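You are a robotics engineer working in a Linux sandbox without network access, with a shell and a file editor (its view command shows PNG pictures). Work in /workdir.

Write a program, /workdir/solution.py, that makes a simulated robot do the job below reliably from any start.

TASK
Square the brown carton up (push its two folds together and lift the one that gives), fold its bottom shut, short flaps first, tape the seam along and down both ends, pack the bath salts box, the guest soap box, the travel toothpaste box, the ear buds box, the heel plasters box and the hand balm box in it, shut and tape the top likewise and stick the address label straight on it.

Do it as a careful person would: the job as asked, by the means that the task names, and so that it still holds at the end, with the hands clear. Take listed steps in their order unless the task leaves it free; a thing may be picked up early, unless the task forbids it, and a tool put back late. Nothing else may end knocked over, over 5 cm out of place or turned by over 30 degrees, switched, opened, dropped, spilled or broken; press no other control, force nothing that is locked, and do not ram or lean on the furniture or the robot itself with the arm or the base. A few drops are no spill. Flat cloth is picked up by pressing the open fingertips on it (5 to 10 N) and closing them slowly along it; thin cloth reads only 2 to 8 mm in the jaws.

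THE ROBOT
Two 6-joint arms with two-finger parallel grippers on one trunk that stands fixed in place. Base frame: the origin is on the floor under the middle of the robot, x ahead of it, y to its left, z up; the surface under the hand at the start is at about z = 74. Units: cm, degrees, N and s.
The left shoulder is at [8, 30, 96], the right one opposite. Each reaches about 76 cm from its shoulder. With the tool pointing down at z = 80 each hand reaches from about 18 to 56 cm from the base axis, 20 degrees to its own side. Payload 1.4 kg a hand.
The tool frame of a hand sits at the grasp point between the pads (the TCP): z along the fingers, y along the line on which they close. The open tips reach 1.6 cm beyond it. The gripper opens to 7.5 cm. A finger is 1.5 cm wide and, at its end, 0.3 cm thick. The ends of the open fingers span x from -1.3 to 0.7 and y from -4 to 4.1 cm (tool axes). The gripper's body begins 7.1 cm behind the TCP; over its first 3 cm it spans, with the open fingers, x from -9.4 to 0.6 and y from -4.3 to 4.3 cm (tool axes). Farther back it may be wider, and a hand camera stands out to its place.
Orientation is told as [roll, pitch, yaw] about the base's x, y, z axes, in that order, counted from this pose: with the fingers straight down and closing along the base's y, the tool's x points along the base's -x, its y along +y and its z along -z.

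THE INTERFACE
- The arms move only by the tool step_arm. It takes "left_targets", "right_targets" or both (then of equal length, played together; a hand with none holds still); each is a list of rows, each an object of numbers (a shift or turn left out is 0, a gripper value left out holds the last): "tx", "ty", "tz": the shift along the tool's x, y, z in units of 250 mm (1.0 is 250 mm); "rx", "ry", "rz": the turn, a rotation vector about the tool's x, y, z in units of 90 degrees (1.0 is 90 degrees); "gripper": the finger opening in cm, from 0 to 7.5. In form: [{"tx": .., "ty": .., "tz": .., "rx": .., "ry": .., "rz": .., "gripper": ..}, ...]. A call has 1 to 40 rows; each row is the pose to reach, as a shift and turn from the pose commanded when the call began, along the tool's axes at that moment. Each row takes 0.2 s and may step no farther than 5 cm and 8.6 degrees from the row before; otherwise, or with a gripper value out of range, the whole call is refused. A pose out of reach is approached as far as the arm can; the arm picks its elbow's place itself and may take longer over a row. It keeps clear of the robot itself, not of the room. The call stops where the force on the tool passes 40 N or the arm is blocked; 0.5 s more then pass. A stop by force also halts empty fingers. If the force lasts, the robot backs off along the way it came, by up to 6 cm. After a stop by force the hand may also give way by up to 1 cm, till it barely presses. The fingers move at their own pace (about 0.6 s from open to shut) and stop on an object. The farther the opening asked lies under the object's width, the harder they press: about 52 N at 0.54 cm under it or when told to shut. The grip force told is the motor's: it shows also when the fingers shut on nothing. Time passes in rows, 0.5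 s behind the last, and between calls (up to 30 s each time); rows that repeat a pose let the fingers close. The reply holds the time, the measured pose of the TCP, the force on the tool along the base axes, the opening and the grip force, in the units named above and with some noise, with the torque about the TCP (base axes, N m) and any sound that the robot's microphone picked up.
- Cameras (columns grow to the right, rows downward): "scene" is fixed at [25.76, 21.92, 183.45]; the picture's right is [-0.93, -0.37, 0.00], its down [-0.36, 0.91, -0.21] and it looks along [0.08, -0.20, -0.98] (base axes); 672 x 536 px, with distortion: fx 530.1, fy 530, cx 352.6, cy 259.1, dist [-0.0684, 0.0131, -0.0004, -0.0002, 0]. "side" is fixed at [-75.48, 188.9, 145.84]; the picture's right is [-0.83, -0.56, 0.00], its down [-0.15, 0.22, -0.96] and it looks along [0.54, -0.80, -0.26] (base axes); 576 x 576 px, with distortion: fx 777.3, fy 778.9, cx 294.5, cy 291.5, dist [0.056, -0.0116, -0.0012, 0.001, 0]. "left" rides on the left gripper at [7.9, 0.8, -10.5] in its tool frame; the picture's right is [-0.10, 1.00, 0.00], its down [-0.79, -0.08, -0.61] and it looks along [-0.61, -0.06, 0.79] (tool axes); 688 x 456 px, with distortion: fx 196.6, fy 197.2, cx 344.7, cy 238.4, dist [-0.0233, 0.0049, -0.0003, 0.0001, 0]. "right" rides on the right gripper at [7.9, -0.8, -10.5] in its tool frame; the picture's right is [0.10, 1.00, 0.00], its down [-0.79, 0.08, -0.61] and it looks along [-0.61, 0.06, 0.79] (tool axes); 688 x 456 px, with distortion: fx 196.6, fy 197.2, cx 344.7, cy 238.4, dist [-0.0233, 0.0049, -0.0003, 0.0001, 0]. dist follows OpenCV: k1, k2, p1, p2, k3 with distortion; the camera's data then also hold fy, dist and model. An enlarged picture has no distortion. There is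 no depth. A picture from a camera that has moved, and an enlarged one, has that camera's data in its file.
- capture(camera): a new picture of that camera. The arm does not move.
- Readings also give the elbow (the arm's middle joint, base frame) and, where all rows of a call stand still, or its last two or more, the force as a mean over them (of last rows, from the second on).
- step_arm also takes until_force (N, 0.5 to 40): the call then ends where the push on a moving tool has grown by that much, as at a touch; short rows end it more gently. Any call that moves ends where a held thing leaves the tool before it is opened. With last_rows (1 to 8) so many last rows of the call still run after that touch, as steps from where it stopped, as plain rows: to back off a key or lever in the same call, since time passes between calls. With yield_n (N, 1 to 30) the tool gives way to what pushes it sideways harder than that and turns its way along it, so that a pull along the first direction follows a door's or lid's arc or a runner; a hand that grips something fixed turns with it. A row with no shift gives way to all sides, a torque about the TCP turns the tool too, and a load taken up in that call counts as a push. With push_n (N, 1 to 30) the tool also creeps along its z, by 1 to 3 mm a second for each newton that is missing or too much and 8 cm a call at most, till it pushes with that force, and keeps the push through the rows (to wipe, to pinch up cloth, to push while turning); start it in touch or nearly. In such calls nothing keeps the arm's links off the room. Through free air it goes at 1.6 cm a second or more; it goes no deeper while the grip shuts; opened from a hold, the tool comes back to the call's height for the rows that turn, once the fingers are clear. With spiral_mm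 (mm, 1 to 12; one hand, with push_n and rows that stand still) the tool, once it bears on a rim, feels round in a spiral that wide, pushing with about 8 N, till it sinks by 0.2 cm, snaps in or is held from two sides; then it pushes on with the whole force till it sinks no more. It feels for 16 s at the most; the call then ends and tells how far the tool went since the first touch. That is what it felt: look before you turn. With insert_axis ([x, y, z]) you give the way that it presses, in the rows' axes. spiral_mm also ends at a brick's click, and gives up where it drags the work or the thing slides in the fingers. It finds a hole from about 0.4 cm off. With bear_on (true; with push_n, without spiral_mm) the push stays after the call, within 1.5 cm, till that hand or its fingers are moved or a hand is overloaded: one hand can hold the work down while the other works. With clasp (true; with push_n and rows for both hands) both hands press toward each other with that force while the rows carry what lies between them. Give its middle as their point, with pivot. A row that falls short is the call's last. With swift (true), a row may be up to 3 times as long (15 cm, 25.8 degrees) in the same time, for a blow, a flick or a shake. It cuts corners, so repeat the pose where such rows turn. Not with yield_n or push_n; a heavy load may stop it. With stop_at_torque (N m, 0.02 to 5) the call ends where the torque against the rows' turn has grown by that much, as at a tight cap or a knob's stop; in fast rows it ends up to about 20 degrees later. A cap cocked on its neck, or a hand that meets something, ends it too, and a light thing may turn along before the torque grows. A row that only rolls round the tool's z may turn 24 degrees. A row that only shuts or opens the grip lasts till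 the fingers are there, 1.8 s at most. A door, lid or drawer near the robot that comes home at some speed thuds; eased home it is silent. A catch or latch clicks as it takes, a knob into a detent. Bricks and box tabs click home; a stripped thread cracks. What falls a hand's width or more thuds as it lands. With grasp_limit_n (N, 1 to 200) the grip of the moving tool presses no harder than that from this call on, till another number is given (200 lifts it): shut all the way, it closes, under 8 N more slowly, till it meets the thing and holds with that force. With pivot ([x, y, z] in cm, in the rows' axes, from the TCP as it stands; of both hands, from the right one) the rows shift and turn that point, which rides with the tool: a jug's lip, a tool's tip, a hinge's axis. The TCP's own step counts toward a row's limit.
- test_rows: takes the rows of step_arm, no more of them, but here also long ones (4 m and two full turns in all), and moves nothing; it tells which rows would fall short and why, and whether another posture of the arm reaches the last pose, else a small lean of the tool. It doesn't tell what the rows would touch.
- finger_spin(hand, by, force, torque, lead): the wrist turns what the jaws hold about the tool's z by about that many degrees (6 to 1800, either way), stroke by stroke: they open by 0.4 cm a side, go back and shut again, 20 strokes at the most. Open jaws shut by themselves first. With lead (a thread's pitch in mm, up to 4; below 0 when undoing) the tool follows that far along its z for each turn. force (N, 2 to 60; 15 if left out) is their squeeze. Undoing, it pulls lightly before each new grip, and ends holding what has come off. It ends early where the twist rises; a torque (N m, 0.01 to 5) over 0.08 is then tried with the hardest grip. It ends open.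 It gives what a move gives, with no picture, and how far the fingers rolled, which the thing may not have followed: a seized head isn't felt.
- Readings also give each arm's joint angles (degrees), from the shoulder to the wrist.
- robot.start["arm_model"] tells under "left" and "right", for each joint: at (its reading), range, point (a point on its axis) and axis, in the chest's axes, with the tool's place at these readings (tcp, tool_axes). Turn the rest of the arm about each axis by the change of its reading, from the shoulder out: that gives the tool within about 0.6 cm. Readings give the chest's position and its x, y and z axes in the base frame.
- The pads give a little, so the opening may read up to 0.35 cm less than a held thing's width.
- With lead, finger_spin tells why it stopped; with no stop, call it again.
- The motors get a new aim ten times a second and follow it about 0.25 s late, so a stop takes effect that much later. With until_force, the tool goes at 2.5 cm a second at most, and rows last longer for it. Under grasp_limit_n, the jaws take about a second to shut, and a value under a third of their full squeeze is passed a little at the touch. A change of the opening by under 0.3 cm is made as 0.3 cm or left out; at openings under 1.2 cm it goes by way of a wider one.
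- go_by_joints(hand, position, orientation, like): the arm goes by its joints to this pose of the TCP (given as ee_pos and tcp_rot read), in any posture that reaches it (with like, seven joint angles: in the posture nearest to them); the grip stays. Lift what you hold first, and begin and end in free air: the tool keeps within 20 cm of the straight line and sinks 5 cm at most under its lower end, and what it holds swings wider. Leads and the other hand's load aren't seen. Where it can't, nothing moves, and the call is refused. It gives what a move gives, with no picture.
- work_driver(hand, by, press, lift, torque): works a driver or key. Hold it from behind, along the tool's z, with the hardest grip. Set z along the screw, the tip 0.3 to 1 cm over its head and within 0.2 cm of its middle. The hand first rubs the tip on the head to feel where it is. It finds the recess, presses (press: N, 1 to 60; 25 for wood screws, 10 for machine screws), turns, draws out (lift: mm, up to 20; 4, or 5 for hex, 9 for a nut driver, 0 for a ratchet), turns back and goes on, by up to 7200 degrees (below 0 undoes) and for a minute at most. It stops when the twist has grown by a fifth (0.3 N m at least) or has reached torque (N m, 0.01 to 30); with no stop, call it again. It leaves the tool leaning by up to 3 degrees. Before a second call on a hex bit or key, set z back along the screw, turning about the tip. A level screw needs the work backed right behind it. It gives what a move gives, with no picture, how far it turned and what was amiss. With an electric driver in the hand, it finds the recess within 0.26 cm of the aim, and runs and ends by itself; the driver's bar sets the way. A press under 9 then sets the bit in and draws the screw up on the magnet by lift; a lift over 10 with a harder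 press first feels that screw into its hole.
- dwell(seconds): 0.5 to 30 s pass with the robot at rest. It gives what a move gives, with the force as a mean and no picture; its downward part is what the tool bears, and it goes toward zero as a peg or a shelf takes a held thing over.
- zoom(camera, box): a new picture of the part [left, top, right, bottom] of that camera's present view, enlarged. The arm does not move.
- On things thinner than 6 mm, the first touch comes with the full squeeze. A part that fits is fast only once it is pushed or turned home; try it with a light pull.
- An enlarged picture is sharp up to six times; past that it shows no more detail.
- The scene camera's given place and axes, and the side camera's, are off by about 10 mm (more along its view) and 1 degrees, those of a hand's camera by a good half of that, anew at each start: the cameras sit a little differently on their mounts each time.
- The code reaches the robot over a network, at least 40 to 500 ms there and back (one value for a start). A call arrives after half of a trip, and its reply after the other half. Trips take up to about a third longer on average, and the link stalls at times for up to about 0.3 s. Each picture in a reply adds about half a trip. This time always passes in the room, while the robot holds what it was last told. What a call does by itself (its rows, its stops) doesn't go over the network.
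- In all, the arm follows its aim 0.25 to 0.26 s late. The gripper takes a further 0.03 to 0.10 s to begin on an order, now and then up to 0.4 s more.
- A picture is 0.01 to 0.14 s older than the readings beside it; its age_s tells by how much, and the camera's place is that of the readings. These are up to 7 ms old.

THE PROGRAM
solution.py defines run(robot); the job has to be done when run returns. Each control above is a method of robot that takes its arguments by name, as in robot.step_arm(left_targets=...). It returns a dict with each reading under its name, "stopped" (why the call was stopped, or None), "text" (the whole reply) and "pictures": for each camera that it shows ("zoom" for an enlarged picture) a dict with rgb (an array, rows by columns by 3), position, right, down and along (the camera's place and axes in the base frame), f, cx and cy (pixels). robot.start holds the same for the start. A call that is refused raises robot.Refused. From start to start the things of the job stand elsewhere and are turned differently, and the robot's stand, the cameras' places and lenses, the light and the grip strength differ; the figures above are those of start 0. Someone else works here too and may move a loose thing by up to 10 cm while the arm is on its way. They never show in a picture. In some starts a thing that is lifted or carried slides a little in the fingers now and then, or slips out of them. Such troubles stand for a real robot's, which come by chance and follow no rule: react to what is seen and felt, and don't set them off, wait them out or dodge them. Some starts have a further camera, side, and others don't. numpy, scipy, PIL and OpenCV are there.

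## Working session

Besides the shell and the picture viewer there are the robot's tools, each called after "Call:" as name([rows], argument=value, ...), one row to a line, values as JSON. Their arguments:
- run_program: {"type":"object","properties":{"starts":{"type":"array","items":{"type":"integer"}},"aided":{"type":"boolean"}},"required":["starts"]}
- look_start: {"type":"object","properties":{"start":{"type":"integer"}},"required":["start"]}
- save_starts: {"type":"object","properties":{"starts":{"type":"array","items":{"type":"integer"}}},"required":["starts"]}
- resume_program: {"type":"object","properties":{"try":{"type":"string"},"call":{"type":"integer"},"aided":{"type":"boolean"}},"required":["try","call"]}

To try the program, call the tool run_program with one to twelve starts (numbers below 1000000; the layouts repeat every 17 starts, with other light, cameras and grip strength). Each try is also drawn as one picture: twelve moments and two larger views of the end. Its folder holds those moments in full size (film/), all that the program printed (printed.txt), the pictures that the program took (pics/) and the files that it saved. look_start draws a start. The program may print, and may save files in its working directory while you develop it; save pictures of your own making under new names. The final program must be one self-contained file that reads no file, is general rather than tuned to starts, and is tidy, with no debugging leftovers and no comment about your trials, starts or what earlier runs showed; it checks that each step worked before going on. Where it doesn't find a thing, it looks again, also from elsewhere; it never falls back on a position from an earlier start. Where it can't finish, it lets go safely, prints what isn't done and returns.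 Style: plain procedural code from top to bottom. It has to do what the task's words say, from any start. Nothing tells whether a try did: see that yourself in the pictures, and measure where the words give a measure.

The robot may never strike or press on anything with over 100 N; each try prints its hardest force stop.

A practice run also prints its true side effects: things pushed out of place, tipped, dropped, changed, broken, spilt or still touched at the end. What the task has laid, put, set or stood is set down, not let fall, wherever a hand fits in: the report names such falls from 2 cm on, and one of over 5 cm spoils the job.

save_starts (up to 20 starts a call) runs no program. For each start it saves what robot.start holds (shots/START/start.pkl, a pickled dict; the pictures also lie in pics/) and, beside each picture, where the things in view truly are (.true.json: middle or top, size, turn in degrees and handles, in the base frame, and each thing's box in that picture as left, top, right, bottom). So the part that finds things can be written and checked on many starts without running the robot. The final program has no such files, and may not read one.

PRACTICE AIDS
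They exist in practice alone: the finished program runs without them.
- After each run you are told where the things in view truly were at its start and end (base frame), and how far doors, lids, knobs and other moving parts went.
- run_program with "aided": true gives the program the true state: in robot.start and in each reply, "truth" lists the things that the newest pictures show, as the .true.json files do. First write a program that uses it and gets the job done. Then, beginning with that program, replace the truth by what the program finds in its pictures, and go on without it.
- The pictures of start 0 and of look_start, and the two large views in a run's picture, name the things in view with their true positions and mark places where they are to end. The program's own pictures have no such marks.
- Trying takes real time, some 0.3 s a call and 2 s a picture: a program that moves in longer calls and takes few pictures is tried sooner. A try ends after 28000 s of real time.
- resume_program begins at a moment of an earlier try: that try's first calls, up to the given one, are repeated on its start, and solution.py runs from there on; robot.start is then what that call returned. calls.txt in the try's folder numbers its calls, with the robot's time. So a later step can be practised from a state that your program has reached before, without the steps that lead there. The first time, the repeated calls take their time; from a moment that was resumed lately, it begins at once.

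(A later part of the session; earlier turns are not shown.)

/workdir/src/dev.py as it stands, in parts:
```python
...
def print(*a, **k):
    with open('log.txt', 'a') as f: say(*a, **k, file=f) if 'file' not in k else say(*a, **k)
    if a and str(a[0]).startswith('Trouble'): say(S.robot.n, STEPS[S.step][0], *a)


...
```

Call:
run_program(starts=[0,1,2,5,8,14], aided=true)

```text
start 0: the program ran to its end; ended at 505 s after 242 calls; force stops 3, the hardest at 51 N; side effects: none; picture: runs/104_start0/film.png
truly, at the start (base frame, cm): brown carton middle [39.8, 4.5, 74.2], turned -59.0 degrees; bath salts box middle [43.3, 26.3, 76.0], turned -60.0 degrees; brown carton inside top [36.0, 2.2, 81.8], turned -59.0 degrees; guest soap box middle [31.6, 27.5, 75.5], turned -6.0 degrees; travel toothpaste box middle [60.0, 16.1, 75.4], turned -26.0 degrees; ear buds box middle [63.2, 4.4, 75.9], turned 141.0 degrees; heel plasters box middle [38.9, 44.4, 75.2], turned 6.0 degrees; hand balm box middle [27.3, -25.2, 76.0], turned 65.0 degrees; address label middle [63.1, 33.4, 81.5], turned -91.0 degrees; brown carton left bottom flap middle [30.7, 3.1, 74.8], turned to 0.0 degrees (shut 90.0, open 0.0); brown carton front bottom flap middle [32.2, -0.1, 74.2], turned to 0.0 degrees (shut 90.0, open 0.0); brown carton left wall middle [38.0, 7.5, 74.8], turned to 2.0 degrees (shut 90.0, open 0.0); brown carton back bottom flap middle [40.0, -12.9, 75.1], turned to 0.0 degrees (shut 90.0, open 0.0); brown carton left top flap middle [45.3, 11.9, 74.8], turned to 0.0 degrees (shut 90.0, open 0.0); brown carton back wall middle [47.6, -8.3, 75.1], turned to 178.0 degrees (shut 90.0, open 0.0); brown carton front top flap middle [47.4,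 9.1, 74.2], turned to 0.0 degrees (shut 90.0, open 0.0)
truly, at the end (base frame, cm): brown carton middle [43.3, 11.3, 74.2], turned -74.0 degrees; bath salts box middle [43.2, 27.8, 76.0], turned -63.0 degrees; brown carton inside top [39.0, 10.1, 81.8], turned -74.0 degrees; guest soap box middle [31.4, 36.8, 75.5], turned -1.0 degrees; travel toothpaste box middle [55.4, 47.8, 75.4], turned 20.0 degrees; ear buds box middle [63.2, 20.2, 75.9], turned 170.0 degrees; heel plasters box middle [38.9, 44.4, 75.2], turned 6.0 degrees; hand balm box middle [27.3, -25.2, 76.0], turned 65.0 degrees; address label middle [63.1, 33.4, 81.5], turned -91.0 degrees; red tape gun middle [43.1, -55.0, 76.9], turned 35.0 degrees; brown carton left wall middle [42.3, 14.7, 74.8], turned to 2.0 degrees (shut 90.0, open 0.0); brown carton left top flap middle [50.5, 17.1, 74.8], turned to 0.3 degrees (shut 90.0, open 0.0); brown carton left bottom flap middle [34.2, 12.3, 74.8], turned to 0.0 degrees (shut 90.0, open 0.0); brown carton right bottom flap middle [40.3, -8.8, 74.4], turned to -0.0 degrees (shut 90.0, open 0.0); brown carton front top flap middle [51.8, 13.8, 74.2], turned to 0.0 degrees (shut 90.0, open 0.0); label feeder middle [65.7, 33.4, 77.7], turned -91.0 degrees
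truly, parts that move: brown carton left bottom flap turns from 90 (shut) to 0 (open) degrees: 0 at the start, 0 to 0 on the way, 0 at the end; brown carton front bottom flap turns from 90 (shut) to 0 (open) degrees: 0 at the start, 0 to 0 on the way, 0 at the end; brown carton left wall turns from 90 (shut) to 0 (open) degrees: 2 at the start, 2 to 2 on the way, 2 at the end; brown carton back bottom flap turns from 90 (shut) to 0 (open) degrees: 0 at the start, 0 to 0 on the way, 0 at the end; brown carton left top flap turns from 90 (shut) to 0 (open) degrees: 0 at the start, 0 to 0.4 on the way, 0.3 at the end; brown carton back wall turns from 90 (shut) to 0 (open) degrees: 178 at the start, 178 to 178 on the way, 178 at the end; brown carton front top flap turns from 90 (shut) to 0 (open) degrees: 0 at the start, 0 to 0 on the way, 0 at the end; brown carton back top flap turns from 90 (shut) to 0 (open) degrees: 0 at the start, 0 to 0 on the way, 0 at the end
161 square the carton up Trouble: the guest soap box has moved
181 square the carton up Trouble: a move was stopped
206 square the carton up Trouble: a move was stopped
230 square the carton up Trouble: a move was stopped
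GAVE UP square the carton up

start 1: the program ran to its end; ended at 1579 s after 639 calls; force stops 0; side effects: none; picture: runs/104_start1/film.png
truly, at the start (base frame, cm): brown carton middle [48.7, 7.1, 74.2], turned -86.0 degrees; bath salts box middle [40.3, 48.9, 76.0], turned -84.0 degrees; brown carton inside top [44.2, 6.7, 81.8], turned -86.0 degrees; guest soap box middle [49.9, 40.6, 75.5], turned 144.0 degrees; travel toothpaste box middle [69.3, 14.7, 75.4], turned -65.0 degrees; ear buds box middle [69.6, -2.4, 75.9], turned -159.0 degrees; heel plasters box middle [45.1, 27.2, 75.2], turned 50.0 degrees; hand balm box middle [56.5, -26.3, 76.0], turned 57.0 degrees; address label middle [61.7, 40.8, 81.5], turned -101.0 degrees; brown carton back bottom flap middle [40.9, -8.5, 75.1], turned to 0.0 degrees (shut 90.0, open 0.0); brown carton front bottom flap middle [39.8, 6.4, 74.2], turned to 0.0 degrees (shut 90.0, open 0.0); brown carton left bottom flap middle [40.0, 10.0, 74.8], turned to 0.0 degrees (shut 90.0, open 0.0); brown carton back wall middle [49.7, -7.9, 75.1], turned to 178.0 degrees (shut 90.0, open 0.0); brown carton left wall middle [48.4, 10.6, 74.8], turned to 2.0 degrees (shut 90.0, open 0.0); brown carton back top flap middle [58.6, -7.3, 75.1], turned to 0.0 degrees (shut 90.0, open 0.0); brown carton front top flap middle [57.6, 7.7, 74.2], turned to 0.0 degrees (shut 90.0, open 0.0)
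truly, at the end (base frame, cm): brown carton middle [46.5, -15.0, 86.6], turned -26.0 degrees; bath salts box middle [40.3, 48.9, 76.0], turned -84.0 degrees; brown carton inside top [49.8, -8.1, 91.1], turned -26.0 degrees; guest soap box middle [49.9, 40.6, 75.5], turned 144.0 degrees; travel toothpaste box middle [69.3, 14.7, 75.4], turned -65.0 degrees; ear buds box middle [67.4, -39.6, 75.9], turned 171.0 degrees; heel plasters box middle [39.9, 32.1, 75.2], turned 3.0 degrees; hand balm box middle [46.9, -35.5, 76.0], turned -9.0 degrees; address label middle [61.7, 40.8, 81.5], turned -101.0 degrees; red tape gun middle [43.5, -52.0, 76.9], turned 55.0 degrees; brown carton front bottom flap middle [48.1, -11.5, 91.7], turned to 90.3 degrees (shut 90.0, open 0.0); brown carton front top flap middle [46.4, -15.0, 77.8], turned to -0.5 degrees (shut 90.0, open 0.0); brown carton left bottom flap middle [43.4, -5.1, 91.2], turned to 91.8 degrees (shut 90.0, open 0.0); brown carton right bottom flap middle [56.8, -11.3, 91.2], turned to 91.7 degrees (shut 90.0, open 0.0); brown carton left wall middle [40.0, -3.3, 86.6], turned to 87.4 degrees (shut 90.0, open 0.0); brown carton right wall middle [60.2, -13.1, 86.6], turned to 87.4 degrees (shut 90.0, open 0.0)
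truly, parts that move: brown carton back bottom flap turns from 90 (shut) to 0 (open) degrees: 0 at the start, -11.1 to 90.4 on the way, 90.4 at the end; brown carton front bottom flap turns from 90 (shut) to 0 (open) degrees: 0 at the start, -1.2 to 90.4 on the way, 90.3 at the end; brown carton left bottom flap turns from 90 (shut) to 0 (open) degrees: 0 at the start, 0 to 151.4 on the way, 91.8 at the end; brown carton back wall turns from 90 (shut) to 0 (open) degrees: 178 at the start, 45 to 178 on the way, 92.6 at the end; brown carton left wall turns from 90 (shut) to 0 (open) degrees: 2 at the start, 2 to 135 on the way, 87.4 at the end; brown carton back top flap turns from 90 (shut) to 0 (open) degrees: 0 at the start, 0 to 3.3 on the way, 2 at the end; brown carton front top flap turns from 90 (shut) to 0 (open) degrees: 0 at the start, -0.5 to 3.1 on the way, -0.5 at the end; brown carton left top flap turns from 90 (shut) to 0 (open) degrees: 0 at the start, 0 to 2.5 on the way, 0.9 at the end
419 tape the bottom Trouble: the tape does not run down both ends
490 tape the bottom Trouble: the tape does not run down both ends
561 tape the bottom Trouble: the tape does not run down both ends
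632 tape the bottom Trouble: the tape does not run down both ends
GAVE UP tape the bottom

start 2: the program ran to its end; ended at 754 s after 387 calls; force stops 0; side effects: none; picture: runs/104_start2/film.png
truly, at the start (base frame, cm): brown carton middle [49.2, -9.2, 74.2], turned -91.0 degrees; bath salts box middle [39.9, 29.5, 76.0], turned -13.0 degrees; brown carton inside top [44.8, -9.1, 81.8], turned -91.0 degrees; guest soap box middle [36.9, 13.5, 75.5], turned 115.0 degrees; travel toothpaste box middle [67.2, 0.0, 75.4], turned -96.0 degrees; ear buds box middle [66.8, -37.4, 75.9], turned 73.0 degrees; heel plasters box middle [55.6, 15.0, 75.2], turned -94.0 degrees; hand balm box middle [42.9, -38.8, 76.0], turned 71.0 degrees; address label middle [64.7, 18.4, 81.5], turned -80.0 degrees; brown carton back bottom flap middle [40.1, -24.0, 75.1], turned to 0.0 degrees (shut 90.0, open 0.0); brown carton right bottom flap middle [40.5, -27.6, 74.4], turned to -0.0 degrees (shut 90.0, open 0.0); brown carton front bottom flap middle [40.3, -9.1, 74.2], turned to 0.0 degrees (shut 90.0, open 0.0); brown carton left bottom flap middle [40.8, -5.6, 74.8], turned to 0.0 degrees (shut 90.0, open 0.0); brown carton back wall middle [49.0, -24.2, 75.1], turned to 178.0 degrees (shut 90.0, open 0.0); brown carton left wall middle [49.3, -5.7, 74.8], turned to 2.0 degrees (shut 90.0, open 0.0); brown carton back top flap middle [57.9, -24.3, 75.1], turned to 0.0 degrees (shut 90.0, open 0.0)
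truly, at the end (base frame, cm): 
truly, parts that move: brown carton back bottom flap turns from 90 (shut) to 0 (open) degrees: 0 at the start, 0 to 0 on the way, 0 at the end; brown carton right bottom flap turns from 90 (shut) to 0 (open) degrees: -0 at the start, -0 to -0 on the way, -0 at the end; brown carton front bottom flap turns from 90 (shut) to 0 (open) degrees: 0 at the start, 0 to 0 on the way, 0 at the end; brown carton left bottom flap turns from 90 (shut) to 0 (open) degrees: 0 at the start, 0 to 0 on the way, 0 at the end; brown carton back wall turns from 90 (shut) to 0 (open) degrees: 178 at the start, 178 to 178 on the way, 178 at the end; brown carton left wall turns from 90 (shut) to 0 (open) degrees: 2 at the start, 2 to 2 on the way, 2 at the end; brown carton back top flap turns from 90 (shut) to 0 (open) degrees: 0 at the start, 0 to 0 on the way, 0 at the end; brown carton left top flap turns from 90 (shut) to 0 (open) degrees: 0 at the start, 0 to 0.4 on the way, 0.4 at the end
182 make room Trouble: the fingers missed the travel toothpaste box
219 make room Trouble: the fingers missed the travel toothpaste box
288 make room Trouble: the fingers missed the travel toothpaste box
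344 square the carton up Trouble: a place is out of reach
356 square the carton up Trouble: a place is out of reach
368 square the carton up Trouble: a place is out of reach
380 square the carton up Trouble: a place is out of reach
GAVE UP square the carton up

start 5: the program ran to its end; ended at 601 s after 327 calls; force stops 0; side effects: none; picture: runs/104_start5/film.png
truly, at the start (base frame, cm): brown carton middle [50.3, 3.5, 74.2], turned -90.0 degrees; bath salts box middle [52.3, 31.6, 76.0], turned -140.0 degrees; brown carton inside top [45.8, 3.5, 81.8], turned -90.0 degrees; guest soap box middle [43.6, 20.6, 75.5], turned 149.0 degrees; travel toothpaste box middle [70.2, 3.2, 75.4], turned -93.0 degrees; ear buds box middle [60.4, -30.4, 75.9], turned 28.0 degrees; heel plasters box middle [54.5, 46.1, 75.2], turned -149.0 degrees; hand balm box middle [46.7, -31.2, 76.0], turned -75.0 degrees; address label middle [69.8, 25.5, 81.5], turned -74.0 degrees; brown carton back bottom flap middle [41.3, -11.5, 75.1], turned to 0.0 degrees (shut 90.0, open 0.0); brown carton right bottom flap middle [41.7, -15.0, 74.4], turned to -0.0 degrees (shut 90.0, open 0.0); brown carton back wall middle [50.2, -11.5, 75.1], turned to 178.0 degrees (shut 90.0, open 0.0); brown carton front bottom flap middle [41.4, 3.5, 74.2], turned to 0.0 degrees (shut 90.0, open 0.0); brown carton left bottom flap middle [41.8, 7.0, 74.8], turned to 0.0 degrees (shut 90.0, open 0.0); brown carton left wall middle [50.3, 7.0, 74.8], turned to 2.0 degrees (shut 90.0, open 0.0); brown carton back top flap middle [59.1, -11.5, 75.1], turned to 0.0 degrees (shut 90.0, open 0.0)
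truly, at the end (base frame, cm): brown carton middle [40.1, -2.4, 74.2], turned -76.0 degrees; bath salts box middle [58.7, 33.2, 76.0], turned -139.0 degrees; brown carton inside top [35.7, -3.5, 81.9], turned -76.0 degrees; guest soap box middle [39.9, 39.9, 75.5], turned -164.0 degrees; travel toothpaste box middle [59.3, -4.3, 75.7], turned -23.0 degrees; ear buds box middle [63.2, -35.8, 75.9], turned -6.0 degrees; heel plasters box middle [54.5, 46.1, 75.2], turned -149.0 degrees; hand balm box middle [59.1, -51.7, 76.0], turned 158.0 degrees; address label middle [69.8, 25.5, 81.5], turned -74.0 degrees; red tape gun middle [42.9, -52.0, 76.9], turned 55.0 degrees; brown carton right bottom flap middle [36.4, -22.4, 74.4], turned to -0.0 degrees (shut 90.0, open 0.0); brown carton back bottom flap middle [35.2, -19.1, 75.1], turned to 0.0 degrees (shut 90.0, open 0.0); brown carton right wall middle [44.6, -20.4, 74.4], turned to 2.0 degrees (shut 90.0, open 0.0); brown carton back wall middle [43.8, -17.0, 75.1], turned to 178.0 degrees (shut 90.0, open 0.0); brown carton right top flap middle [52.9, -18.3, 74.4], turned to -0.2 degrees (shut 90.0, open 0.0); brown carton back top flap middle [52.4, -14.8, 75.1], turned to 0.6 degrees (shut 90.0, open 0.0)
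truly, parts that move: brown carton back bottom flap turns from 90 (shut) to 0 (open) degrees: 0 at the start, 0 to 0 on the way, 0 at the end; brown carton right bottom flap turns from 90 (shut) to 0 (open) degrees: -0 at the start, -0 to -0 on the way, -0 at the end; brown carton back wall turns from 90 (shut) to 0 (open) degrees: 178 at the start, 178 to 178 on the way, 178 at the end; brown carton front bottom flap turns from 90 (shut) to 0 (open) degrees: 0 at the start, 0 to 0.1 on the way, 0.1 at the end; brown carton left bottom flap turns from 90 (shut) to 0 (open) degrees: 0 at the start, 0 to 0 on the way, 0 at the end; brown carton left wall turns from 90 (shut) to 0 (open) degrees: 2 at the start, 2 to 2 on the way, 2 at the end; brown carton back top flap turns from 90 (shut) to 0 (open) degrees: 0 at the start, 0 to 0.7 on the way, 0.6 at the end; brown carton left top flap turns from 90 (shut) to 0 (open) degrees: 0 at the start, 0 to 0.2 on the way, 0.2 at the end
188 make room Trouble: the fingers missed the travel toothpaste box
231 make room Trouble: the fingers missed the travel toothpaste box
275 make room Trouble: the fingers missed the travel toothpaste box
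319 make room Trouble: the travel toothpaste box has moved
GAVE UP make room

start 8: the program ran to its end; ended at 977 s after 401 calls; force stops 0; side effects: none; picture: runs/104_start8/film.png
truly, at the start (base frame, cm): brown carton middle [49.9, -10.3, 74.2], turned -87.0 degrees; bath salts box middle [37.7, 11.4, 76.0], turned 80.0 degrees; brown carton inside top [45.4, -10.5, 81.8], turned -87.0 degrees; guest soap box middle [50.4, 34.3, 75.5], turned -117.0 degrees; travel toothpaste box middle [64.3, 13.2, 75.4], turned 22.0 degrees; ear buds box middle [68.9, -38.0, 75.9], turned 48.0 degrees; heel plasters box middle [69.1, -12.6, 75.2], turned -173.0 degrees; hand balm box middle [50.2, -40.0, 76.0], turned 30.0 degrees; address label middle [62.8, 25.8, 81.5], turned -65.0 degrees; brown carton back bottom flap middle [41.8, -25.7, 75.1], turned to 0.0 degrees (shut 90.0, open 0.0); brown carton front bottom flap middle [41.0, -10.8, 74.2], turned to 0.0 degrees (shut 90.0, open 0.0); brown carton right bottom flap middle [42.4, -29.2, 74.4], turned to -0.0 degrees (shut 90.0, open 0.0); brown carton left bottom flap middle [41.2, -7.2, 74.8], turned to 0.0 degrees (shut 90.0, open 0.0); brown carton back wall middle [50.7, -25.3, 75.1], turned to 178.0 degrees (shut 90.0, open 0.0); brown carton right wall middle [50.9, -28.8, 74.4], turned to 2.0 degrees (shut 90.0, open 0.0); brown carton left wall middle [49.7, -6.8, 74.8], turned to 2.0 degrees (shut 90.0, open 0.0)
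truly, at the end (base frame, cm): brown carton middle [45.9, -14.3, 86.6], turned -27.0 degrees; bath salts box middle [47.2, 47.4, 76.0], turned -157.0 degrees; brown carton inside top [49.4, -7.4, 91.1], turned -27.0 degrees; guest soap box middle [50.4, 34.3, 75.5], turned -117.0 degrees; travel toothpaste box middle [43.3, 24.0, 75.4], turned -10.0 degrees; ear buds box middle [68.9, -38.0, 75.9], turned 48.0 degrees; heel plasters box middle [67.4, -51.6, 75.2], turned 160.0 degrees; hand balm box middle [55.4, -59.6, 76.0], turned -31.0 degrees; address label middle [62.8, 25.8, 81.5], turned -65.0 degrees; brown carton front bottom flap middle [47.3, -11.5, 94.0], turned to 52.9 degrees (shut 90.0, open 0.0); red tape gun middle [51.6, -51.5, 76.9], turned 72.0 degrees; brown carton front top flap middle [46.0, -14.1, 77.8], turned to 2.1 degrees (shut 90.0, open 0.0); brown carton right bottom flap middle [56.3, -10.8, 91.3], turned to 91.0 degrees (shut 90.0, open 0.0); brown carton left bottom flap middle [43.1, -4.4, 91.4], turned to 88.8 degrees (shut 90.0, open 0.0); brown carton right wall middle [59.7, -12.6, 86.6], turned to 87.4 degrees (shut 90.0, open 0.0); brown carton left wall middle [39.7, -2.5, 86.6], turned to 87.4 degrees (shut 90.0, open 0.0)
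truly, parts that move: brown carton back bottom flap turns from 90 (shut) to 0 (open) degrees: 0 at the start, -11.1 to 66.7 on the way, 33.1 at the end; brown carton front bottom flap turns from 90 (shut) to 0 (open) degrees: 0 at the start, -0.9 to 90.3 on the way, 52.9 at the end; brown carton right bottom flap turns from 90 (shut) to 0 (open) degrees: -0 at the start, -0.2 to 149.8 on the way, 91 at the end; brown carton left bottom flap turns from 90 (shut) to 0 (open) degrees: 0 at the start, -0.1 to 143.2 on the way, 88.8 at the end; brown carton back wall turns from 90 (shut) to 0 (open) degrees: 178 at the start, 45 to 178 on the way, 92.6 at the end; brown carton right wall turns from 90 (shut) to 0 (open) degrees: 2 at the start, 2 to 135 on the way, 87.4 at the end; brown carton left wall turns from 90 (shut) to 0 (open) degrees: 2 at the start, 2 to 135 on the way, 87.4 at the end; brown carton left top flap turns from 90 (shut) to 0 (open) degrees: 0 at the start, 0 to 3.2 on the way, 0.9 at the end
356 tape the bottom Trouble: a move was stopped
372 tape the bottom Trouble: a place is out of reach
383 tape the bottom Trouble: a place is out of reach
394 tape the bottom Trouble: a place is out of reach
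GAVE UP tape the bottom

start 14: the program ran to its end; ended at 3236 s after 1393 calls; force stops 0; side effects: none; picture: runs/104_start14/film.png
truly, at the start (base frame, cm): brown carton middle [47.3, 5.4, 74.2], turned -97.0 degrees; bath salts box middle [37.7, 39.7, 76.0], turned -99.0 degrees; brown carton inside top [42.8, 5.9, 81.8], turned -97.0 degrees; guest soap box middle [46.0, 24.3, 75.5], turned -84.0 degrees; travel toothpaste box middle [71.0, 6.9, 75.4], turned -80.0 degrees; ear buds box middle [68.3, -11.0, 75.9], turned -83.0 degrees; heel plasters box middle [52.8, 37.1, 75.2], turned -124.0 degrees; hand balm box middle [39.4, -26.5, 76.0], turned -43.0 degrees; address label middle [71.3, 28.5, 81.5], turned -103.0 degrees; brown carton back bottom flap middle [36.6, -8.4, 75.1], turned to 0.0 degrees (shut 90.0, open 0.0); brown carton right bottom flap middle [36.6, -11.9, 74.4], turned to -0.0 degrees (shut 90.0, open 0.0); brown carton back wall middle [45.5, -9.5, 75.1], turned to 178.0 degrees (shut 90.0, open 0.0); brown carton left bottom flap middle [39.3, 9.9, 74.8], turned to 0.0 degrees (shut 90.0, open 0.0); brown carton front bottom flap middle [38.4, 6.5, 74.2], turned to 0.0 degrees (shut 90.0, open 0.0); brown carton left wall middle [47.7, 8.9, 74.8], turned to 2.0 degrees (shut 90.0, open 0.0); brown carton back top flap middle [54.3, -10.5, 75.1], turned to 0.0 degrees (shut 90.0, open 0.0)
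truly, at the end (base frame, cm): brown carton middle [52.2, -1.2, 79.2], turned -28.0 degrees; bath salts box middle [48.8, -4.7, 76.6], turned -33.0 degrees; brown carton inside top [48.6, -8.0, 74.8], turned -28.0 degrees; guest soap box middle [53.9, -12.7, 76.2], turned 147.0 degrees; travel toothpaste box middle [43.3, -8.6, 76.2], turned 155.0 degrees; ear buds box middle [49.8, -5.7, 80.4], turned -118.0 degrees; heel plasters box middle [57.0, -7.3, 75.9], turned 154.0 degrees; hand balm box middle [46.2, -12.3, 79.2], turned -28.0 degrees; address label middle [71.3, 28.5, 81.5], turned -103.0 degrees; red tape gun middle [43.1, -54.9, 76.9], turned 36.0 degrees; brown carton back wall middle [45.3, -15.0, 79.2], turned to 91.8 degrees (shut 90.0, open 0.0); brown carton back top flap middle [47.1, -11.6, 84.3], turned to 90.2 degrees (shut 90.0, open 0.0); brown carton right top flap middle [55.2, -11.7, 83.9], turned to 90.0 degrees (shut 90.0, open 0.0); brown carton left top flap middle [42.3, -4.5, 83.9], turned to 90.0 degrees (shut 90.0, open 0.0); brown carton back bottom flap middle [47.1, -11.6, 74.2], turned to 90.0 degrees (shut 90.0, open 0.0); brown carton front top flap middle [50.4, -4.6, 84.3], turned to 90.3 degrees (shut 90.0, open 0.0)
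truly, parts that move: brown carton back bottom flap turns from 90 (shut) to 0 (open) degrees: 0 at the start, -12.1 to 90.4 on the way, 90 at the end; brown carton right bottom flap turns from 90 (shut) to 0 (open) degrees: -0 at the start, -0.1 to 151.2 on the way, 89.7 at the end; brown carton back wall turns from 90 (shut) to 0 (open) degrees: 178 at the start, 47.5 to 178 on the way, 91.8 at the end; brown carton left bottom flap turns from 90 (shut) to 0 (open) degrees: 0 at the start, 0 to 152.3 on the way, 89.7 at the end; brown carton front bottom flap turns from 90 (shut) to 0 (open) degrees: 0 at the start, -1.2 to 90.4 on the way, 90 at the end; brown carton left wall turns from 90 (shut) to 0 (open) degrees: 2 at the start, 2 to 132.5 on the way, 88.2 at the end; brown carton back top flap turns from 90 (shut) to 0 (open) degrees: 0 at the start, -4.4 to 90.3 on the way, 90.2 at the end; brown carton left top flap turns from 90 (shut) to 0 (open) degrees: 0 at the start, 0 to 131.1 on the way, 90 at the end
207 make room Trouble: the fingers missed the ear buds box
256 make room Trouble: the fingers missed the ear buds box
306 make room Trouble: the ear buds box has moved
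649 tape the bottom Trouble: the tape does not run down both ends
1179 tape the top Trouble: the tape does not run down both ends
1248 tape the top Trouble: the tape does not run down both ends
1317 tape the top Trouble: the tape does not run down both ends
1386 tape the top Trouble: the tape does not run down both ends
GAVE UP tape the top
```

```bash
cd /workdir; grep -h "contrast\|landed\|on top\|half\|cut roller" runs/104_start1/log.txt | head -16 | cut -c1-120; echo; grep -h "contrast\|landed\|on top\|cut roller" runs/104_start14/log.txt | head -30| cut -c1-120; python3 - <<'EOF'
from PIL import Image
import glob
fs=sorted(glob.glob('runs/104_start1/s_*'))[:2]+sorted(glob.glob('runs/104_start14/s_*'))[:7]
print(fs)
ims=[Image.open(f).convert('RGB') for f in fs]
W=Image.new('RGB',(1350,900))
for k,i in enumerate(ims):
    i.thumbnail((450,300)); W.paste(i,((k%3)*450,(k//3)*300))
W.save('tmp/a.png')
EOF
```

```text
379 landed roller [-10.   -0.2   0.4] b=11 C [45.7, -14.3, 86.6] -27.0
380 on top roller [-8.   0.   0.1] b=11 C [45.7, -14.3, 86.6] -27.0
381 half roller [-0.2 -0.   0.1] b=12 C [45.7, -14.3, 86.6] -27.0
392 cut roller [12.3 -0.4 -5.6] b=28 C [45.9, -14.1, 86.6] -27.0
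407 contrast [7.6 7.4 7.1 6.8 6.6]
413 contrast [5.2 5.2 6.1]
419 contrast [1.  0.9 1. ]
450 landed roller [-10.1  -0.3   0.4] b=11 C [45.8, -14.6, 86.6] -27.0
451 on top roller [-8.   0.1  0.1] b=11 C [45.9, -14.5, 86.6] -27.0
452 half roller [-0.1 -0.   0.1] b=12 C [45.9, -14.5, 86.6] -27.0
463 cut roller [12.2 -0.3 -5.6] b=28 C [46.0, -14.4, 86.6] -27.0
478 contrast [7.3 7.2 7.1 6.7 6.6]
484 contrast [5.2 5.  5.6]
490 contrast [0.9 1.  1.1]
521 landed roller [-10.   -0.2   0.4] b=10 C [46.1, -14.8, 86.6] -26.0
522 on top roller [-8.   0.1  0.1] b=11 C [46.1, -14.7, 86.6] -26.0

611 landed roller [-10.   -0.2   0.4] b=10 C [46.2, -14.2, 86.6] -27.0
612 on top roller [-8.2  0.1  0.1] b=11 C [46.2, -14.2, 86.6] -27.0
624 cut roller [12.4 -0.3 -5.7] b=27 C [46.5, -14.4, 86.6] -25.0
639 contrast [7.2 7.3 6.8 6.1 5.8]
643 contrast [7.4 7.3 7.2]
649 contrast [1.4 0.9 0.8]
682 landed roller [-10.1  -0.3   0.4] b=10 C [46.5, -14.8, 86.6] -25.0
683 on top roller [-8.3  0.1  0.1] b=11 C [46.5, -14.8, 86.6] -25.0
695 cut roller [12.3 -0.5 -5.7] b=27 C [46.7, -14.8, 86.6] -25.0
710 contrast [7.3 7.2 6.7 6.2 5.8]
714 contrast [7.2 7.3 7.4]
720 contrast [5.5 4.4 5.8]
1141 landed roller [-10.1  -0.5   0.3] b=10 C [52.2, -1.2, 79.2] -28.0
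1142 on top roller [-7.9  0.1  0. ] b=11 C [52.2, -1.2, 79.2] -28.0
1154 cut roller [12.7 -0.3 -6. ] b=27 C [52.2, -1.2, 79.2] -28.0
1169 contrast [7.4 6.9 6.8 6.1 5. ]
1173 contrast [8.  8.1 7.5]
1179 contrast [1.3 1.3 1.2]
1210 landed roller [-10.   -0.4   0.3] b=10 C [52.2, -1.2, 79.2] -28.0
1211 on top roller [-7.9  0.1  0.1] b=10 C [52.2, -1.2, 79.2] -28.0
1223 cut roller [12.7 -0.4 -6.1] b=28 C [52.2, -1.2, 79.2] -28.0
1238 contrast [7.2 7.  6.7 6.1 5.1]
1242 contrast [8.1 8.2 7.9]
1248 contrast [1.3 1.2 1.3]
1279 landed roller [-10.2  -0.5   0.3] b=11 C [52.2, -1.2, 79.2] -28.0
1280 on top roller [-7.9 -0.   0.1] b=11 C [52.2, -1.2, 79.2] -28.0
1292 cut roller [12.7 -0.3 -6. ] b=28 C [52.2, -1.2, 79.2] -28.0
1307 contrast [7.2 7.1 6.7 6.1 5. ]
1311 contrast [8.1 8.3 8. ]
1317 contrast [1.2 1.2 1.2]
['runs/104_start1/s_0411_endleft.png', 'runs/104_start1/s_0417_endright.png', 'runs/104_start14/s_0642_endleft.png', 'runs/104_start14/s_0647_endright.png', 'runs/104_start14/s_0713_endleft.png', 'runs/104_start14/s_0718_endright.png', 'runs/104_start14/s_1172_endleft.png', 'runs/104_start14/s_1177_endright.png', 'runs/104_start14/s_1241_endleft.png']
```

View /workdir/tmp/a.png

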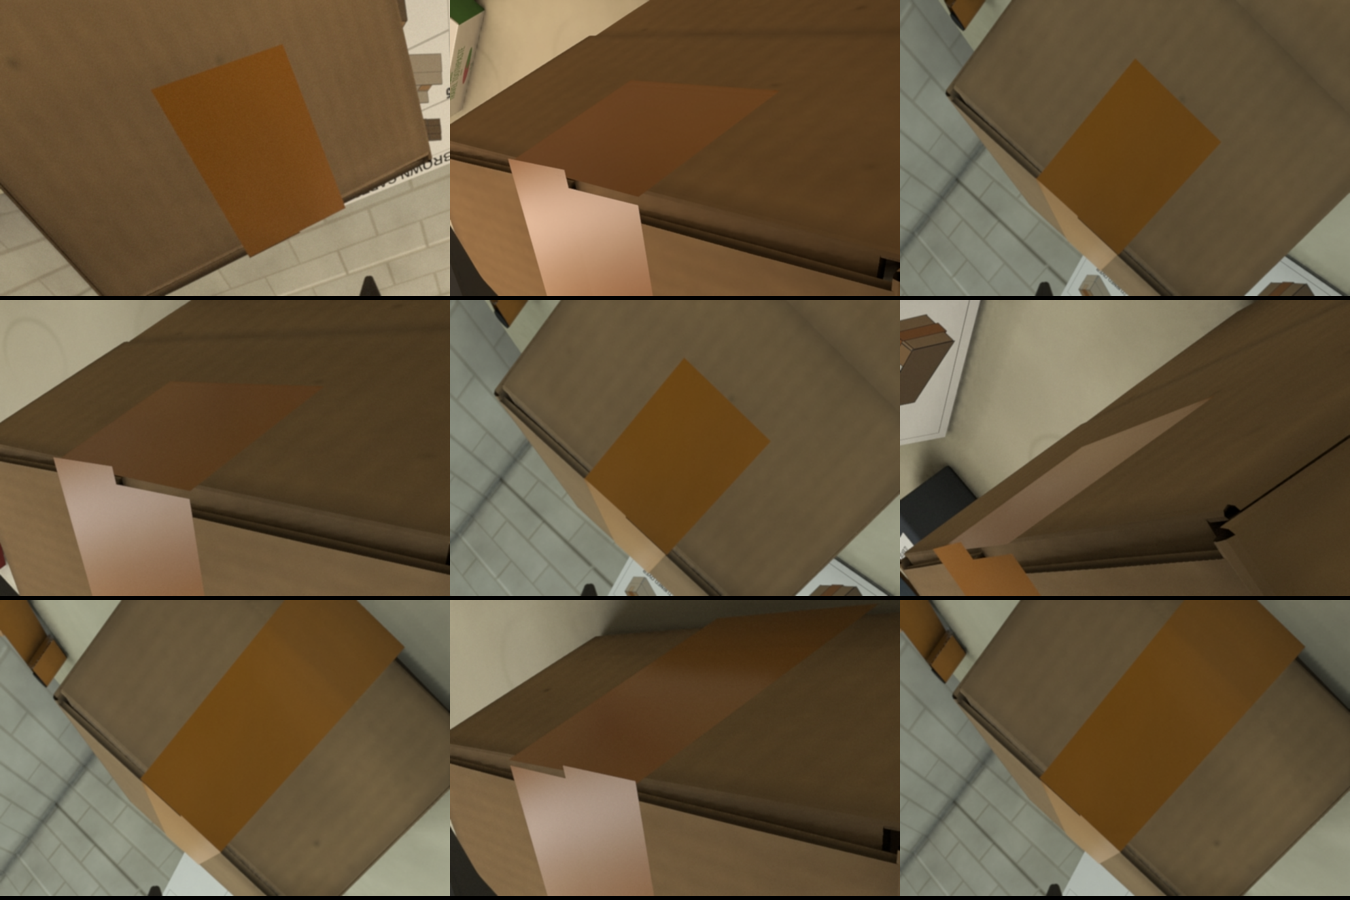

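```bash
cd /workdir; wc -l src/*.py; cat src/ORDER; ls runs | tail -12
```

```text
   320 src/dev.py
   332 src/find.py
   292 src/fold.py
   149 src/job.py
   173 src/kin.py
    68 src/label.py
   215 src/motion.py
   306 src/pack.py
   190 src/plan.py
   324 src/see.py
   157 src/shapes.py
   124 src/square.py
   217 src/tape.py
   177 src/turn.py
  3044 total
kin motion shapes plan see find fold square turn tape pack label job
099_start3
099_start8
100_start0
101_start0
102_start0
103_start2
104_start0
104_start1
104_start14
104_start2
104_start5
104_start8
```

```bash
cd /workdir; cat src/tape.py
```

```text
# ---------------------------------------------------------------- the tape gun

# The gun's frame: x from the handle to the roll, y to the blade's side, z up as it lies.
ROLLER, ROLL, ROLLER_RADIUS = vec(14.17, -5.05, 0), vec(3.6, 0.9, 0), 1.2
GUN_WEIGHT, GUN_CENTRE = 4.3, vec(3, -0.5, 0)
GUN_BALLS = np.array([(*(ROLL + 3.4 * toward(a) + z * Z), 2.0) for a in range(0, 360, 40) for z in (-1, 1)]
                     + [(x, -1.7, -0.6, 1.6) for x in (-14, -11.5, -9, -6.5, -4)]
                     + [(*(ROLLER + z * Z), ROLLER_RADIUS) for z in (-1.6, 0, 1.6)] + [(11.5, -3.2, -2, 1.2), (9.5, -2.2, -2, 1.6)])
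# The wrist can take the gun as it is found only one way round, and can tape with it only the other way round.
PLAIN_GRIP, TAPING_GRIP = (vec(-6, -1.7, -0.6), aim(0, 20)), (vec(-6, -1.7, -0.6), aim(0, 10, 180))
END_WALL, TAIL = LONG + ROLLER_RADIUS, 6.3
# The roller's places along the seam and below the top, and the gun's tilts.
FIRST_WALL = ((-END_WALL - 1.5, 5.3, 10), (-END_WALL, -1, 10))
LAST_WALL = ((9.5, 0, 30), (END_WALL + 1, -1, 58), (END_WALL, TAIL, 55), (END_WALL, TAIL, 35))


def take_gun(grip):
    """Take the gun by its handle and raise it a little."""
    relocate("gun")
    fingers(right=5.5)
    go("right", backed_off(compose(S.pose["gun"], grip), 6))
    stayed("gun")
    pose = compose(S.pose["gun"], grip)
    move(right=[backed_off(pose, 3), pose], step=1.0, hold=1)
    fingers(5, right=0)
    require(abs(gap("right") - 2.2) < 0.5, "the fingers missed the gun's handle")
    take_up("right", "gun", grip, GUN_BALLS)
    S.load["right"] = GUN_WEIGHT, point_of(invert(grip), GUN_CENTRE)
    lift(2.5 * Z, "right", step=1.0)


def lay_gun(target):
    pose = compose(target, S.grip["right"])
    go("right", shifted(pose, 2.5 * Z))
    move(right=[pose], step=0.6)
    S.load.clear()
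    move(right=[pose], hold=1)
    let_go("right", target, 5.5)
    move(right=[backed_off(pose, 6)])


def turn_gun():
    """Lay the gun down aside, turned so that it can be taken for taping."""
    def judge(pose):
        hands = [backed_off(compose(pose, grip), by) for grip in (PLAIN_GRIP, TAPING_GRIP) for by in (0, 6)]
        balls = moved(GUN_BALLS, pose)
        return min(clearance(balls, room("gun")[1:] + work_area()), (balls[:, 0] - balls[:, 3]).min() - S.near_edge + 4, 69 + balls[:, 1].min(),
                   *(margin("right", hand, hand_balls(5.5), room("gun")[1:]) for hand in hands))

    places = [(vec(x, y, THINGS["gun"].height), turn(Z, yaw)) for x, y, yaw in zip(*grid(range(34, 56, 3), range(-58, -41, 3), range(35, 86, 10)))]
    target = first_good(sorted(places, key=lambda pose: norm(pose[0] - (42, -54, 77))), judge, 2.0)
    dbg('gun to', target[0], heading_of(target[1][:, 0]))
    take_gun(PLAIN_GRIP)
    lay_gun(target)
    stand_by("right")
    relocate("gun")
    S.gun_place = target


def return_gun():
    take_gun(PLAIN_GRIP)
    lay_gun(S.home)
    stand_by("right")
    relocate("gun")
    require(norm(S.pose["gun"][0] - S.home[0]) < 3 and angle_between(S.pose["gun"][1], S.home[1]) < 15, "the gun is not back")


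def gun_axes(travel, tilt):
    """The gun upright over its roller, its handle tilted ahead by an angle."""
    c, s = cos_sin(tilt)
    return axes_of(-s * travel - c * Z, s * Z - c * travel, np.cross(Z, travel))


def roller_spot(along, down):
    """The roller's middle when it lies at a distance along the seam and below its place on top of the carton."""
    return S.pose["carton"][0] + along * seam_direction() + (HIGH + WALL / 2 + ROLLER_RADIUS - down) * Z


def rolling(along, down, tilt, push=np.zeros(3)):
    """The right hand's pose with the gun's roller at a place on the seam, where it exerts a force."""
    grip = S.grip.get("right", TAPING_GRIP)
    return placed(roller_spot(along, down), gun_axes(seam_direction(), tilt) @ grip[1], point_of(invert(grip), ROLLER), push)


def hand_with_gun():
    return np.vstack([hand_balls(2.2), moved(GUN_BALLS, invert(TAPING_GRIP))])


def straddle():
    """The left hand's pose with a fingertip on each long flap."""
    R = aim(heading_of(-seam_direction()), 50)
    return roller_spot(6, ROLLER_RADIUS - 0.5) - R @ TIP_BALL, R


def plan_hold():
    """The margin and the pose of the left hand as it presses on the carton's top while the gun works on the last wall."""
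    rival = np.vstack([body_balls("right", rolling(*stage), hand_with_gun()) for stage in LAST_WALL])
    heading, lean, along = grid(range(-130, -50, 10), (36, 46, 56), (-4, 0, 4))
    R = aim(heading, lean)
    poses = roller_spot(along[:, None], ROLLER_RADIUS - 0.5) + 5 * np.cross(seam_direction(), Z) - R @ TIP_BALL, R
    margins = np.minimum(margin("left", poses, hand_balls(0, 1.0), room(*CARTON_PARTS), rival), slack("left", shifted(poses, 4 * Z)) / 6 + 1)
    return margins.max(), pick(poses, margins.argmax())


def seam_spot(end):
    """Where the carton can stand for its long flaps to be folded and taped."""
    def taping():
        least = min(margin("right", rolling(*stage), hand_with_gun(), room(*CARTON_PARTS)) for stage in FIRST_WALL + LAST_WALL)
        return min(least + 0.3, plan_hold()[0])

    def judge(pose):
        return min(supposing(pose, lambda: min(plan_long_breaks(end)[-1], carton_margin([pose]))),
                   supposing(pose, taping, {(face, end): 90.0 for face in LONG_FACES}))

    return first_good([spot_pose(spot, end) for spot in SEAM_SPOTS], judge)


def gaps_to_seam(end):
    """How far the far and the near long flap's edges are from the seam, seen from above."""
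    return FLAP * (1 - cos_sin(angles_of(faces_for_hands(LONG_FACES).values(), end))[1])


def shut_enough(end):
    return gaps_to_seam(end).sum() < 6.0


def hold_flaps_down(end):
    """Press both long flaps shut with the left hand, a finger on each."""
    faces = faces_for_hands(LONG_FACES)
    far, near = gaps_to_seam(end)
    pose, aside = straddle(), (far - near) / 2 * outward(faces["left"])
    fingers(left=7.5)
    go("left", shifted(pose, 7 * Z + aside))
    move([with_tip(shifted(pose, 3.5 * Z + aside), -4 * Z), with_tip(shifted(pose, 1.5 * Z), -10 * Z), with_tip(pose, -20 * Z)], step=0.7)
    note_flaps(LONG_FACES, end, 90.0)


def roll_tape():
    """Roll tape up the first end wall, along the seam and down the last wall, and cut it there."""
    ahead, down, low = 6 * seam_direction(), -6 * Z, FIRST_WALL[0][1]
    go("right", rolling(*FIRST_WALL[0]))
    move(right=[rolling(-END_WALL, low, 10), rolling(-END_WALL, low, 10, ahead)], step=0.6, hold=3)
    dbg(gt('press'))
    move(right=[rolling(-END_WALL, 2.2, 10, ahead)], step=0.6)
    for landing in (-9.7, -9.0, -8.0):
        move(right=[rolling(-END_WALL, 2.2, 10), rolling(-END_WALL - 0.5, -1, 10)], step=0.6)
        move(right=[rolling(landing, -1, 10), rolling(landing, 0, 10)], step=0.6)
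        dbg(gt('landed'))
        move(right=[rolling(landing + 2.5, 0, 10, down)], step=0.6)
        dbg(gt('on top'))
        if falls_short("right")[2] < 0.9:
            break
    move(right=[rolling(1, 0, 10, down)], step=0.6)
    dbg(gt('half'))
    move([straddle(), shifted(straddle(), 3 * Z + 2 * seam_direction())], step=1.0)
    fingers(left=0)
    stand_by("left")
    move(right=[rolling(9.5, 0, 30, down)], step=0.6)
    least, holding = plan_hold()
    dbg('hold', least)
    go("left", shifted(holding, 3 * Z))
    move([holding, with_tip(holding, -22 * Z)], step=0.8)
    move(right=[rolling(9.5, 0, 30), rolling(10, -1, 35), rolling(END_WALL + 1, -1, 58), rolling(END_WALL + 1, 2.4, 58), rolling(END_WALL, 2.4, 58)], step=0.7)
    dbg(gt('wall'))
    move(right=[rolling(END_WALL, 2.4, 58, -ahead)] * 2 + [rolling(END_WALL, TAIL, 55, -ahead)], step=0.5, hold=1)
    dbg(gt('down'))
    move(right=[rolling(END_WALL, TAIL, tilt, -ahead) for tilt in (48, 48, 41, 41, 34, 34, 27, 27)], step=0.5)
    dbg(gt('cut'))
    move(right=[rolling(END_WALL + 1, TAIL, 27), rolling(END_WALL + 4, 5, 27), rolling(END_WALL + 2, -8, 20)], step=1.0)
    move([holding, shifted(holding, 4 * Z)])


def tape_share(view, points):
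    """At which share of some points on the strip's line a view shows the tape: redder than the carton beside it, or glossy."""
    spots = points[:, None] + np.array([-4.2, -1.2, 1.2, 4.2])[:, None] * np.cross(Z, seam_direction())
    pixels = project(view.lens, view_pose(view), spots)[0].astype(np.float32)
    colours = np.log(cv2.remap(cv2.blur(view.rgb, (5, 5)), pixels, None, cv2.INTER_LINEAR, borderMode=cv2.BORDER_REPLICATE))
    contrast = norm(colours[:, 1:3] - colours[:, ::3]).min(1)
    dbg('contrast', contrast[::3] * 10)
    return np.mean(contrast > 0.16)


def seam_is_taped():
    points = roller_spot(np.linspace(-10, 10, 15)[:, None], ROLLER_RADIUS)
    return all(tape_share(view, points) > 0.85 for view in shoot("scene", surroundings("carton")))


def end_is_taped(hand):
    """Look at the end wall on a hand's side."""
    points = roller_spot(SIDE[hand] * LONG, ROLLER_RADIUS + np.linspace(1.0, 3.4, 7)[:, None])
    around = np.vstack([points + side * np.cross(Z, seam_direction()) for side in (-4.5, 4.5)])
    go(hand, viewpoint(hand, around[::3], SIDE[hand] * seam_direction()))
    rest()
    views = shoot(hand, np.vstack([around - 3 * Z, around + 2 * Z]))
    dbg(keep('end' + hand, views))
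    stand_by(hand)
    return all(tape_share(view, points) > 0.8 for view in views)


def tape_seam(end):
    take_gun(TAPING_GRIP)
    go("right", rolling(-3, -10, 20))
    look_in_hand("right")
    track()
    hold_flaps_down(end)
    roll_tape()
    stand_by("left")
    lay_gun(S.gun_place)
    stand_by("right")
    note_flaps(SHORT_FACES + LONG_FACES, end, 90.0)
    track()
    if not seam_is_taped():
        track(*[(face, end) for face in LONG_FACES])
        raise Trouble("the tape does not cover the seam")
    require(all(map(end_is_taped, HANDS)), "the tape does not run down both ends")
```

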